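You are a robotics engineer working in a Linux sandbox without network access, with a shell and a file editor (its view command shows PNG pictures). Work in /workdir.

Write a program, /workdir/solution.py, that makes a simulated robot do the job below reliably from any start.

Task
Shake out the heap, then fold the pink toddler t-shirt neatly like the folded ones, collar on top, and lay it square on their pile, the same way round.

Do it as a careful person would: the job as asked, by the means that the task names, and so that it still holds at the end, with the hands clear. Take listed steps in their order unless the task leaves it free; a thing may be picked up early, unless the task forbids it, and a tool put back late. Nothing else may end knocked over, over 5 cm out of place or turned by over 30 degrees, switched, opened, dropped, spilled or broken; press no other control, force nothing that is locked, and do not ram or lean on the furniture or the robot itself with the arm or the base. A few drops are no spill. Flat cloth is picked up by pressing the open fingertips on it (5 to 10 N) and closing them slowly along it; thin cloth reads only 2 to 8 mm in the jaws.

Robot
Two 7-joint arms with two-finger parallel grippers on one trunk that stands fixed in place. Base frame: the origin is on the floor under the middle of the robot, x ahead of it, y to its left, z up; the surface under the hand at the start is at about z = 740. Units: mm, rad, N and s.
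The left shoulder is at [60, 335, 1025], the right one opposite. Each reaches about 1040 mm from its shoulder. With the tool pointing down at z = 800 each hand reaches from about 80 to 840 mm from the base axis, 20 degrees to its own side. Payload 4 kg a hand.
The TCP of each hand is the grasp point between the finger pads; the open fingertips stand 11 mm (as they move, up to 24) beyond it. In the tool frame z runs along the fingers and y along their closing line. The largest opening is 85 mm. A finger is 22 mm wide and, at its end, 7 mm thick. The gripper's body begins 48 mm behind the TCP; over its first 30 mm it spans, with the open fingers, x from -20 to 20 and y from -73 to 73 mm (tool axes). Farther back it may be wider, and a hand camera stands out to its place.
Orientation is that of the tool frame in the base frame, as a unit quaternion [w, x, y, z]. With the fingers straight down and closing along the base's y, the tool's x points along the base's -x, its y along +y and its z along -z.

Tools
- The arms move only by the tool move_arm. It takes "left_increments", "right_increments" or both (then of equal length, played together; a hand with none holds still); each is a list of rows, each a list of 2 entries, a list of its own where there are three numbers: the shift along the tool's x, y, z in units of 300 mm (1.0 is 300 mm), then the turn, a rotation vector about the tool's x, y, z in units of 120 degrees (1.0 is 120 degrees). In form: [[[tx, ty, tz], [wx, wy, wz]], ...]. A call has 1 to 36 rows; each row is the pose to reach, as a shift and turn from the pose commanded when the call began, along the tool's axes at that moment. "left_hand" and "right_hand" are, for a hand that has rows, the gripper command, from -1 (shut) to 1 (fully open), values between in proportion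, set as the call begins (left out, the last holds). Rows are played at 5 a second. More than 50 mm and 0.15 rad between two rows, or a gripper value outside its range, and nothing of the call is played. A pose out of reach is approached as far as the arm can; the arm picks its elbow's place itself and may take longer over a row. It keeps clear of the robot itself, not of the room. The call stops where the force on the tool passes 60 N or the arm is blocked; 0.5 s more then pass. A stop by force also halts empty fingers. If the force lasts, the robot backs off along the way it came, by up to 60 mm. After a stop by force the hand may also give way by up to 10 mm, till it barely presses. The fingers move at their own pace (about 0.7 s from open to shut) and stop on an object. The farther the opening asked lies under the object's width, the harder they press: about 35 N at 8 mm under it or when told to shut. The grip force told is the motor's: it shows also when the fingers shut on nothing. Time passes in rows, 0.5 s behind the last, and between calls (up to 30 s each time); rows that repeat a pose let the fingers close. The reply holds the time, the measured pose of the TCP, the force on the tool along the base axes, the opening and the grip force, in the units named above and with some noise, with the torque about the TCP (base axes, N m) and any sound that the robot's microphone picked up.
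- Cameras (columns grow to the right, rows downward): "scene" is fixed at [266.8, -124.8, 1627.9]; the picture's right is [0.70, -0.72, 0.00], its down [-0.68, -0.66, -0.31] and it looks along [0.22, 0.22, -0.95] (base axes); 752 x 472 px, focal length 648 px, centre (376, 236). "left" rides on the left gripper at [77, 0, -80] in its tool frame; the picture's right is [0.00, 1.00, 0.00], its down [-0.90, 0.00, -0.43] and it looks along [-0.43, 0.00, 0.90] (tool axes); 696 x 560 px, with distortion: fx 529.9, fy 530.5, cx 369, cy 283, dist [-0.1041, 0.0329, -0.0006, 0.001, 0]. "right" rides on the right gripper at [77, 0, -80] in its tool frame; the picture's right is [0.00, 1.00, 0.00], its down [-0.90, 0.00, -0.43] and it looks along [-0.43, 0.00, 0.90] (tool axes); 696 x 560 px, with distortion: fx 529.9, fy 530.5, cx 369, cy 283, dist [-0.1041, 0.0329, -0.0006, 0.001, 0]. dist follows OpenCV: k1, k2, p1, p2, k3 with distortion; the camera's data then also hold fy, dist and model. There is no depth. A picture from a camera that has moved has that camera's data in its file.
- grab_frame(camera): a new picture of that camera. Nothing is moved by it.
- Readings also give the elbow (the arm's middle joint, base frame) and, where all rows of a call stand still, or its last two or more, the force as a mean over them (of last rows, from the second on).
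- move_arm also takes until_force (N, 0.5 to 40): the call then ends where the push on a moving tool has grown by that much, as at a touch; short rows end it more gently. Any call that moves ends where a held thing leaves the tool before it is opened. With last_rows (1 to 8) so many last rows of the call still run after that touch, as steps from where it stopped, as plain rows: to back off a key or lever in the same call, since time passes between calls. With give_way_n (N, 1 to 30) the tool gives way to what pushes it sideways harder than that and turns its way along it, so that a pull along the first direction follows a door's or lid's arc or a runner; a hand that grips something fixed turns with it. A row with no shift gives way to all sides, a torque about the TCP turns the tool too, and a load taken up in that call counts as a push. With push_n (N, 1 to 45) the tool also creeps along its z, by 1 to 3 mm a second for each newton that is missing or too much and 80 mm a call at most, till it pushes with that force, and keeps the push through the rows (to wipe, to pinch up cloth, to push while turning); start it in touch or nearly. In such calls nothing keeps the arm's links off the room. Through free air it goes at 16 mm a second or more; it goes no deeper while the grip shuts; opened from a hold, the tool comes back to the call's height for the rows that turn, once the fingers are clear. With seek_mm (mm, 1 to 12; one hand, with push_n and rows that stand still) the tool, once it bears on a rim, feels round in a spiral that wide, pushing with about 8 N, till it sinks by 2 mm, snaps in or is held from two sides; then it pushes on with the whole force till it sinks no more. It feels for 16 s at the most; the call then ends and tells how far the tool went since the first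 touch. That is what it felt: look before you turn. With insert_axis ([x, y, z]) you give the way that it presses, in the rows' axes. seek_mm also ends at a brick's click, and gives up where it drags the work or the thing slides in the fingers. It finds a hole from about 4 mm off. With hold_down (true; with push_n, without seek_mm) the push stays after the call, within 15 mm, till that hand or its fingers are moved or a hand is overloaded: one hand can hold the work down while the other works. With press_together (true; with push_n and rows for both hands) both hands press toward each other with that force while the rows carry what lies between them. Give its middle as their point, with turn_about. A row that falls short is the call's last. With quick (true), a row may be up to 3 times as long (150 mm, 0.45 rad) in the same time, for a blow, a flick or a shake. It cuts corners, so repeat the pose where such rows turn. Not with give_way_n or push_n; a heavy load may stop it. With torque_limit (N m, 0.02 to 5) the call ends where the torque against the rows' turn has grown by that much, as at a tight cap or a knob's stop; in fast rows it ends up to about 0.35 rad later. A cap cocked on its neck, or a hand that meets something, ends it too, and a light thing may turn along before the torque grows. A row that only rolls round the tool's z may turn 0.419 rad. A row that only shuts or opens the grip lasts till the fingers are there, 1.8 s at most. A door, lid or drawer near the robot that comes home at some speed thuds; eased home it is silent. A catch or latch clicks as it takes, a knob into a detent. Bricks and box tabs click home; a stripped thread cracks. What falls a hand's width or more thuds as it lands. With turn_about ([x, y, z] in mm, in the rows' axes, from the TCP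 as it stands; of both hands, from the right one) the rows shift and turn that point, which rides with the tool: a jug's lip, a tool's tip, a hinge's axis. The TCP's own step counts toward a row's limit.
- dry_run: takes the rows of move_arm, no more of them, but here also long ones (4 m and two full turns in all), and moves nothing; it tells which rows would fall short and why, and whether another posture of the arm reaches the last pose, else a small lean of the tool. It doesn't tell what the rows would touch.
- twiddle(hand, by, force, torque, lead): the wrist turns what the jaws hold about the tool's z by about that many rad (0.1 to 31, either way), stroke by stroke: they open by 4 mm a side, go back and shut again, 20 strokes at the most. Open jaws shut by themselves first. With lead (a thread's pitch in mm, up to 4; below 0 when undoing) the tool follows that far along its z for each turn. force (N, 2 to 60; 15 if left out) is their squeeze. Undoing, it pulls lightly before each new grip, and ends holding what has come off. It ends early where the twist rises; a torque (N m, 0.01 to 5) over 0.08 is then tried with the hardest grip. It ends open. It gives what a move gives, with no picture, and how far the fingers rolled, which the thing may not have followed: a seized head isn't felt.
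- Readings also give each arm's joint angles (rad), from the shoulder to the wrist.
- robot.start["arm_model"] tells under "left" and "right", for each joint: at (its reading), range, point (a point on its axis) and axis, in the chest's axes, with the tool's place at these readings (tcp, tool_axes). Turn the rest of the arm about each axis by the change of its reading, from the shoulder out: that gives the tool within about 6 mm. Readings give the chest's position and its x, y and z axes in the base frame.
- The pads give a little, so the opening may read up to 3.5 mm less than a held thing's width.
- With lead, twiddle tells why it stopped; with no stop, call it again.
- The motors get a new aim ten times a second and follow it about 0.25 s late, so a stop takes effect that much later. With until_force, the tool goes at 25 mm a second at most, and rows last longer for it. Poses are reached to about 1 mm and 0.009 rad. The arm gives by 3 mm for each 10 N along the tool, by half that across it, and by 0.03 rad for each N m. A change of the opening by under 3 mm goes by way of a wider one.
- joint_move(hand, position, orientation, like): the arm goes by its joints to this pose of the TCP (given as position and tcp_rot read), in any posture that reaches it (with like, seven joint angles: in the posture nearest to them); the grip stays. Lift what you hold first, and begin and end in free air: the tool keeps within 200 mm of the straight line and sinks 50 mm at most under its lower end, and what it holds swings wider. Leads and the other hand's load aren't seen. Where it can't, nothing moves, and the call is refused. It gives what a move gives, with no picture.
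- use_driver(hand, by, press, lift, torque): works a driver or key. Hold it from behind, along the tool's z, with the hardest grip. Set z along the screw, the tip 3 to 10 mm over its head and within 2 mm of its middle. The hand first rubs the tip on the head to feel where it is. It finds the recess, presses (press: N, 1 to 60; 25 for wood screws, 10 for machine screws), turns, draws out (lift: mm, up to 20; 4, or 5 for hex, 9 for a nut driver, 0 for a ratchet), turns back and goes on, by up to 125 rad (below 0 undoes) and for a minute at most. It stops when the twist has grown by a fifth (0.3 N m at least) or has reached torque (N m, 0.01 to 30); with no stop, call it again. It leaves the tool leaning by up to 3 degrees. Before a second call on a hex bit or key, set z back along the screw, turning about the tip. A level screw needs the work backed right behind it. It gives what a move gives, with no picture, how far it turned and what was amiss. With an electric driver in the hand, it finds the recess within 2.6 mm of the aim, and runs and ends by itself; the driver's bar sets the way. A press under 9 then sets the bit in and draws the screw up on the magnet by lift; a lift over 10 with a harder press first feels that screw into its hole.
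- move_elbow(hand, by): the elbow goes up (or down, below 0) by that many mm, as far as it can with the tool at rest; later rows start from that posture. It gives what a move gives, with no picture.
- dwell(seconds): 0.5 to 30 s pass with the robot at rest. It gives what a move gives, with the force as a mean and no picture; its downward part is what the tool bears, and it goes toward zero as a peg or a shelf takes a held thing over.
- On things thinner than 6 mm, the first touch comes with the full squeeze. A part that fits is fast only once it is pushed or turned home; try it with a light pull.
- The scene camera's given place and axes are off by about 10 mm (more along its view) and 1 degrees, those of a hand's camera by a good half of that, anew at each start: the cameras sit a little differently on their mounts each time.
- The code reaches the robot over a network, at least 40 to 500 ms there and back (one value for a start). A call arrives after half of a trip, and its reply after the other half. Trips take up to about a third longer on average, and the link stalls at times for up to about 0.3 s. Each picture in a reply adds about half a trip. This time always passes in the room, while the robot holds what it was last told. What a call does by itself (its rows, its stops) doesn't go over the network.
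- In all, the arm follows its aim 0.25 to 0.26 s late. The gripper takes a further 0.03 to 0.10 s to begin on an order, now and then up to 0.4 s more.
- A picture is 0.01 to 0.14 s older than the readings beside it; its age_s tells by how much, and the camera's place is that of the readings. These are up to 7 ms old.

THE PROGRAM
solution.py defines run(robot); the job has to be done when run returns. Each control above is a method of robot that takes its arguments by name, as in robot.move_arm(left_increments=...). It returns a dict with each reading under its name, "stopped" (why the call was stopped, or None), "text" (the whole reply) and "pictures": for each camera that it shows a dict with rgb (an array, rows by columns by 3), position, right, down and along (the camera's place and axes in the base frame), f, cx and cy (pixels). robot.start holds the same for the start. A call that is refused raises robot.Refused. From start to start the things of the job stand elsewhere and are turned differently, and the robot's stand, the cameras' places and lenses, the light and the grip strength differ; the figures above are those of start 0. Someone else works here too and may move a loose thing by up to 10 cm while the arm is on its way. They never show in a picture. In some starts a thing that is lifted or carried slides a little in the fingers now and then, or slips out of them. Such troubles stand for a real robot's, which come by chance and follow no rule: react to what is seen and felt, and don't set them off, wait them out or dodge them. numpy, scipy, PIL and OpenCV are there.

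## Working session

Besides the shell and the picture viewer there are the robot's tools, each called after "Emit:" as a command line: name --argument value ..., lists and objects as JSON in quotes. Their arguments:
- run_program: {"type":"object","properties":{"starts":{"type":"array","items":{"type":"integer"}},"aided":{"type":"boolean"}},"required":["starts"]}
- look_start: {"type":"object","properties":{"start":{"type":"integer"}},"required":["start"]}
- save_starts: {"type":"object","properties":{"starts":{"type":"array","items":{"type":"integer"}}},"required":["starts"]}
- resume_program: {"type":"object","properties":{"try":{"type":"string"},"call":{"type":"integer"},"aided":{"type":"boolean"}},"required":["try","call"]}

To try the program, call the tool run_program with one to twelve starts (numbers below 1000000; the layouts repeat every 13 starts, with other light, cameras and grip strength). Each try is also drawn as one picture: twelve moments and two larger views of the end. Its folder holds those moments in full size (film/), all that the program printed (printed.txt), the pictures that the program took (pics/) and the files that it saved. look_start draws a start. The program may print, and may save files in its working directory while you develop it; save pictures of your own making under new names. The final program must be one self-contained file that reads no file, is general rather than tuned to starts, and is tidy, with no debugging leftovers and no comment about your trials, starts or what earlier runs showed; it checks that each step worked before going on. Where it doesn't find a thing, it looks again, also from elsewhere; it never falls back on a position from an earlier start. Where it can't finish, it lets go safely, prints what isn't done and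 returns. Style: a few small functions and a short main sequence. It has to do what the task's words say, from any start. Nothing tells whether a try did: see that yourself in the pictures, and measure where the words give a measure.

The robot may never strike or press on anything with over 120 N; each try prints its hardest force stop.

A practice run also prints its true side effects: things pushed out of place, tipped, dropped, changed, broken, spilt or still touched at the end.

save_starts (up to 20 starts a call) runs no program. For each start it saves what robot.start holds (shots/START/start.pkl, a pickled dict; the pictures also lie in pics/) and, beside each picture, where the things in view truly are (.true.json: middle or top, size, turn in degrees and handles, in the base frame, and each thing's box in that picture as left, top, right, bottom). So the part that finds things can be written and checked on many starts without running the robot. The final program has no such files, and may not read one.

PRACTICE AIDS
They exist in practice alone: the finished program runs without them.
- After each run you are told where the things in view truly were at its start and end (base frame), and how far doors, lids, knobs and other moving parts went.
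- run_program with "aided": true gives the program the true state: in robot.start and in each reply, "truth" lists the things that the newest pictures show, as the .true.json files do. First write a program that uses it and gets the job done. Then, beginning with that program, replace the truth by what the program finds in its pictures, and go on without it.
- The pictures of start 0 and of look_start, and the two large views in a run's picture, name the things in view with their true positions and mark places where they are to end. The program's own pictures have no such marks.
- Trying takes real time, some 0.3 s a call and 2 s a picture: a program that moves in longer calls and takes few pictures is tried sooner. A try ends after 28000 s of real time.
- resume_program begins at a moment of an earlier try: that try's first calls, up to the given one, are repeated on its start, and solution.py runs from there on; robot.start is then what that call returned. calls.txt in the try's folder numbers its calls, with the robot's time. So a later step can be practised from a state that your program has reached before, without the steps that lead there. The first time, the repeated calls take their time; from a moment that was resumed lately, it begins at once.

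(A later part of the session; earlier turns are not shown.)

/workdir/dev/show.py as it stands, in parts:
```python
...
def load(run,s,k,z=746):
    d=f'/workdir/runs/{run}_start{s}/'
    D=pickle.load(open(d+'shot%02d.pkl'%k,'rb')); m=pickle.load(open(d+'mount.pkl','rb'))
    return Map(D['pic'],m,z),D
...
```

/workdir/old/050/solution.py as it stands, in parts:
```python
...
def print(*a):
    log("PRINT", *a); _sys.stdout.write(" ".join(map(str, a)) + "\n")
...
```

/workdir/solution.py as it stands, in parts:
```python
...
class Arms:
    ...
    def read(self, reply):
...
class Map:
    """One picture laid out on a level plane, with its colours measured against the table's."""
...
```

View /workdir/tmp/a.png

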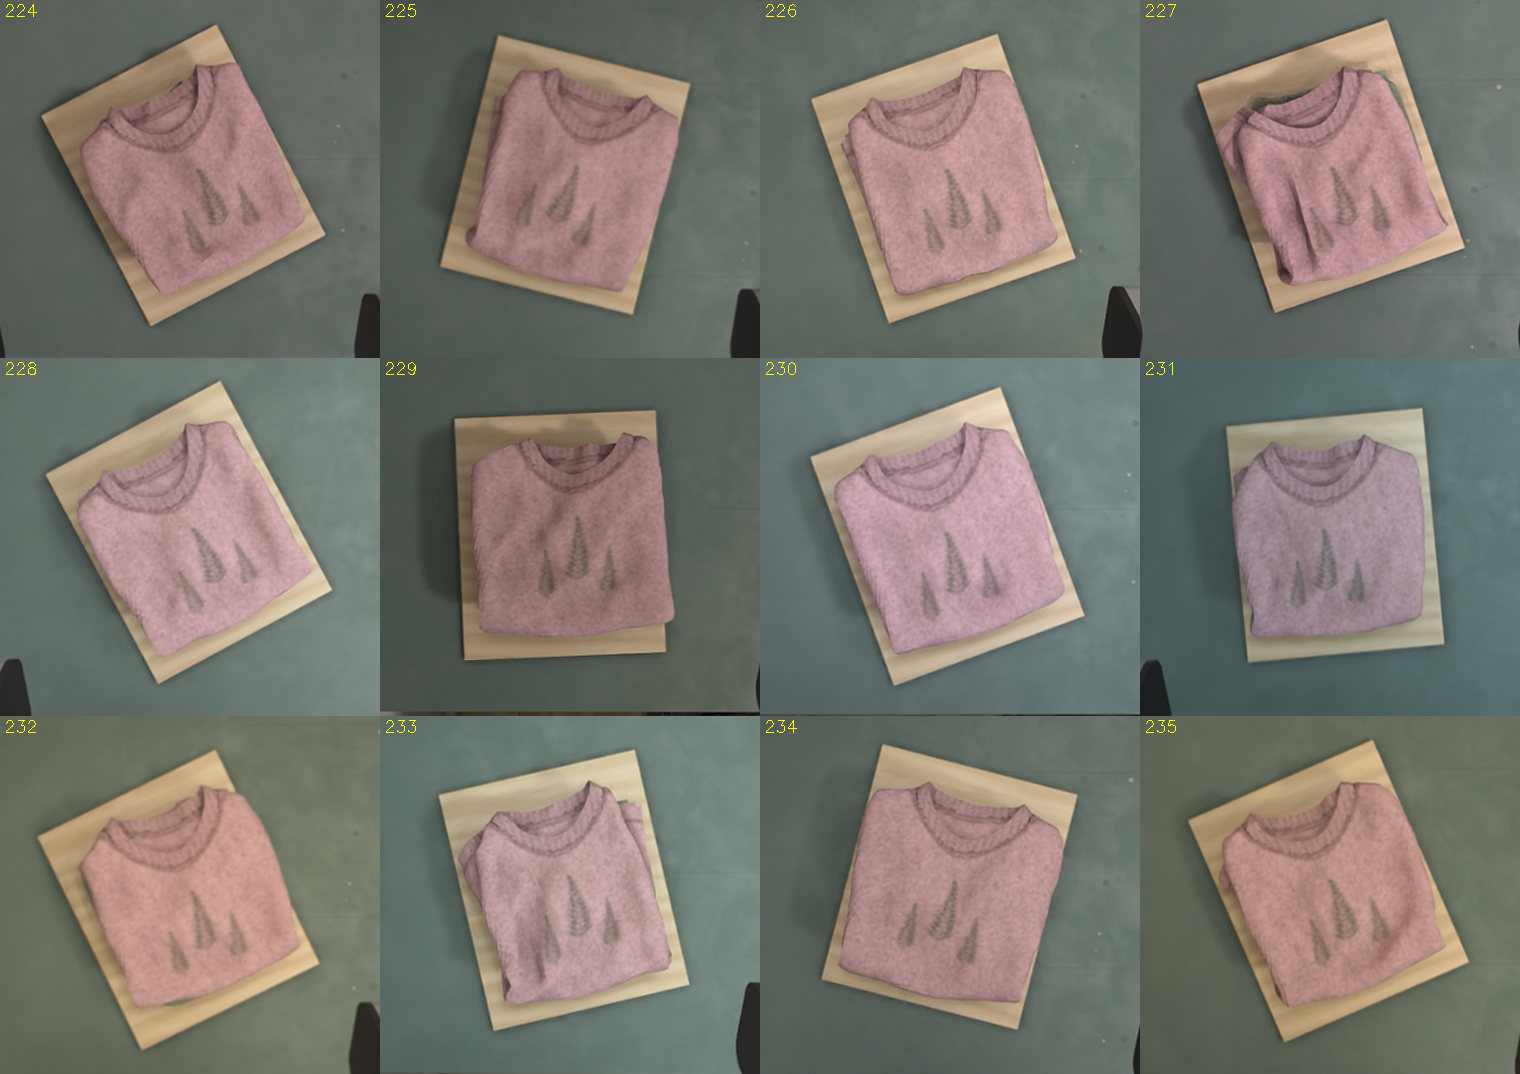

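View /workdir/runs/051_start227/film.png

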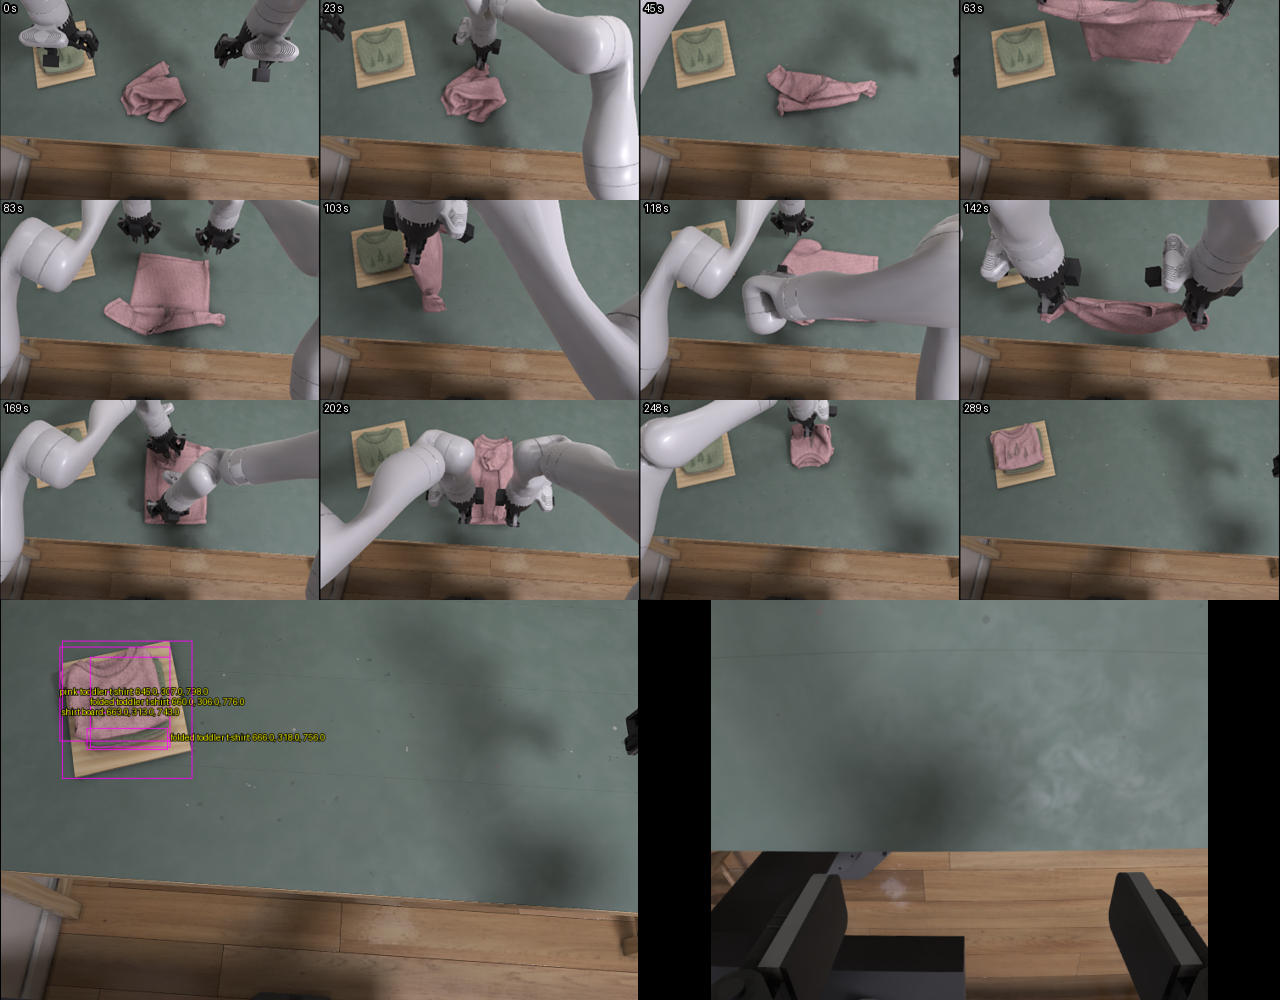

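```bash
cd /workdir && cat > tmp/e2.py <<'E'
import sys,glob,json,os; sys.dont_write_bytecode=True; sys.path.insert(0,'/workdir')
import numpy as np, cv2, solution as S
T=[]
for s in (229,233,235):
    for f in sorted(glob.glob(f'/workdir/runs/051_start{s}/pics/*left.png'))[5:19]:
        p=json.load(open(f[:-4]+'.json')); p['rgb']=cv2.imread(f)[:,:,::-1].copy()
        p={k:(np.array(v) if isinstance(v,list) else v) for k,v in p.items()}
        v=S.Map(p,np.zeros(7),745)
        im=cv2.resize(cv2.getRectSubPix(v.rgb[:,:,::-1].copy(),(560,460),(790,420)),(220,180),interpolation=cv2.INTER_AREA); cv2.putText(im,f'{s}:{os.path.basename(f)[:3]}',(4,14),0,.45,(0,255,255),1); T.append(im)
cv2.imwrite('/workdir/tmp/a.png',np.vstack([np.hstack(T[i:i+7]) for i in range(0,len(T),7)]))
E
python3 tmp/e2.py; cmp solution.py runs/051_start224/solution.py && echo "same file as run"; grep -nE "open\(|pickle|truth|# dev|imwrite" solution.py; grep -n "#" solution.py | grep -v -- "----"
```

```text
same file as run
27:ONE_LAYER, SEVERAL_LAYERS = 0.7, 2.5  # the least opening of jaws that are shut on them
28:FINGER_CORNERS = np.array([[-38.5, 21.5, 110.0], [38.5, 21.5, 110.0]])  # in the camera's axes, fully open
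29:LAST_RESTART, LAST_HANG = 1200.0, 1700.0  # seconds after which it gives up
62:# A pose is [x, y, z, yaw, lean toward x, lean toward y] in mm and degrees.
186:# A map is a view from straight above at 1 mm a pixel; its rows run along -x, its columns along -y.
260:        self.pink = self.red + self.blue  # stays the same in warm and in cold light
633:# Ways to lay a hanging shirt down: the bearing from the right hand to the left one, where on the work place
634:# the hands start and end, and how high they start.
709:# Each of the next three gives the arguments of a hang by two, or None if the shirt does not offer it.
806:    # The hem end is made the narrower one, so that it stays hidden under the collar end.
```

View /workdir/tmp/a.png

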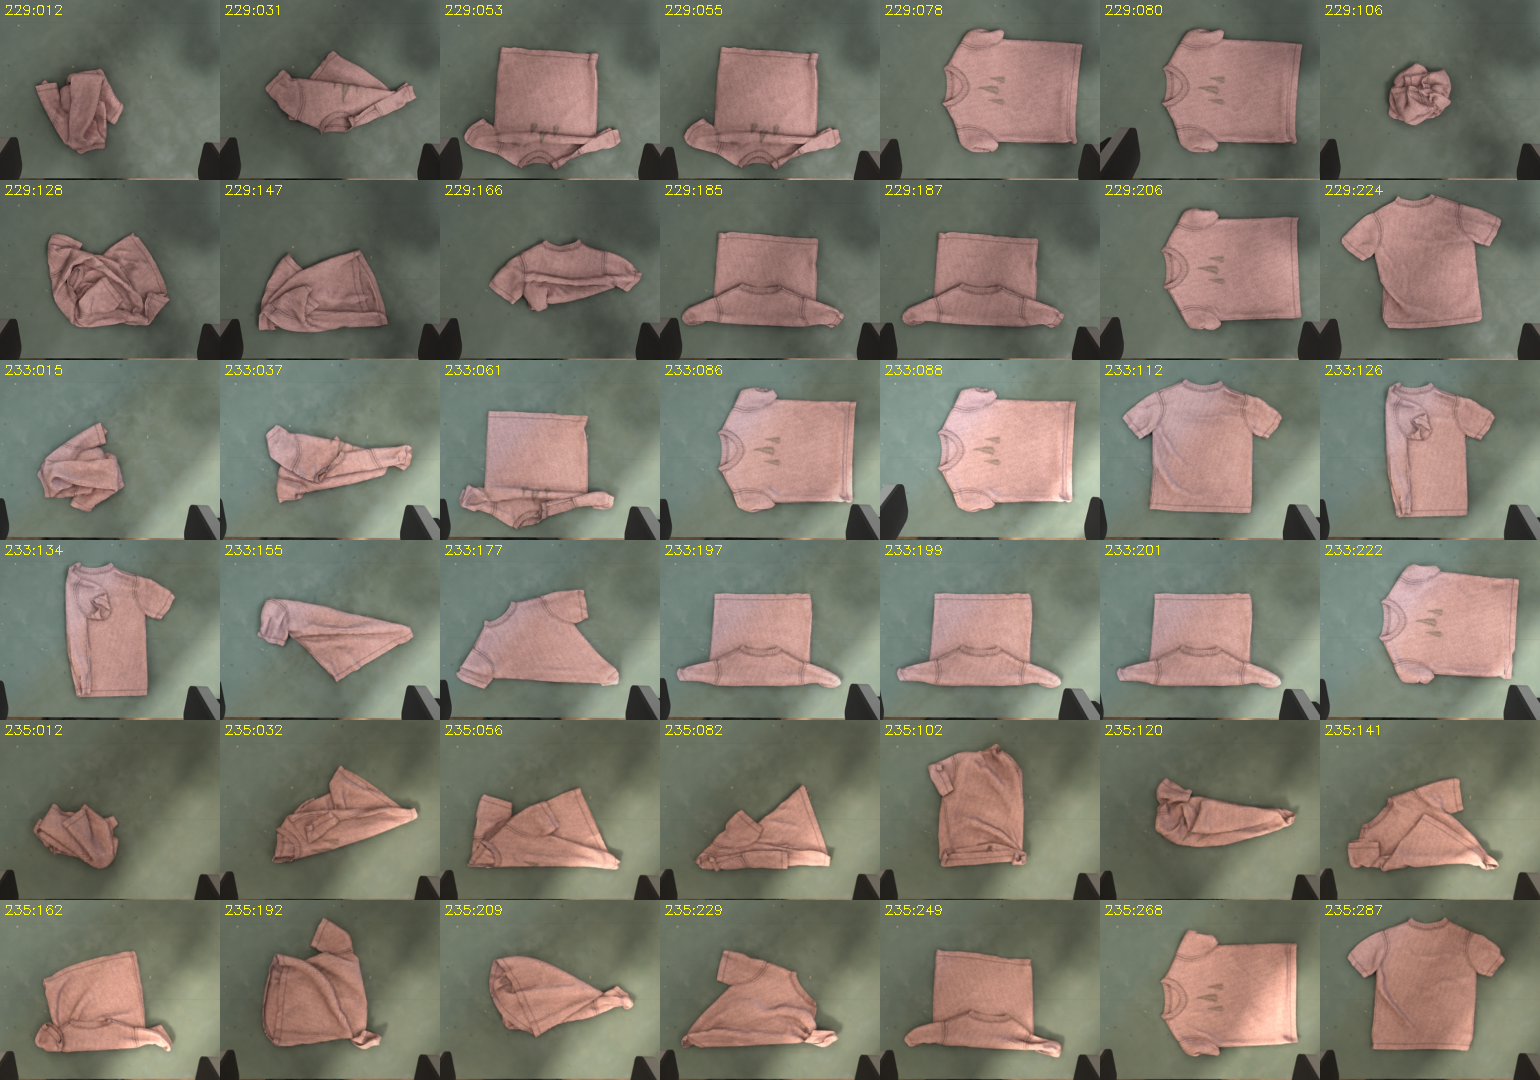

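```bash
cd /workdir && md5sum solution.py old/final1/solution.py; python3 -c "import ast;ast.parse(open('solution.py').read());print('parses')"; wc -l solution.py; grep -nE "open\(|pickle|imwrite|imread|truth|np\.load|np\.save" solution.py || echo "no file access, no truth"
```

```text
00fc8fa730df5715f526ebe39d9ac34c  solution.py
00fc8fa730df5715f526ebe39d9ac34c  old/final1/solution.py
parses
945 solution.py
no file access, no truth
```

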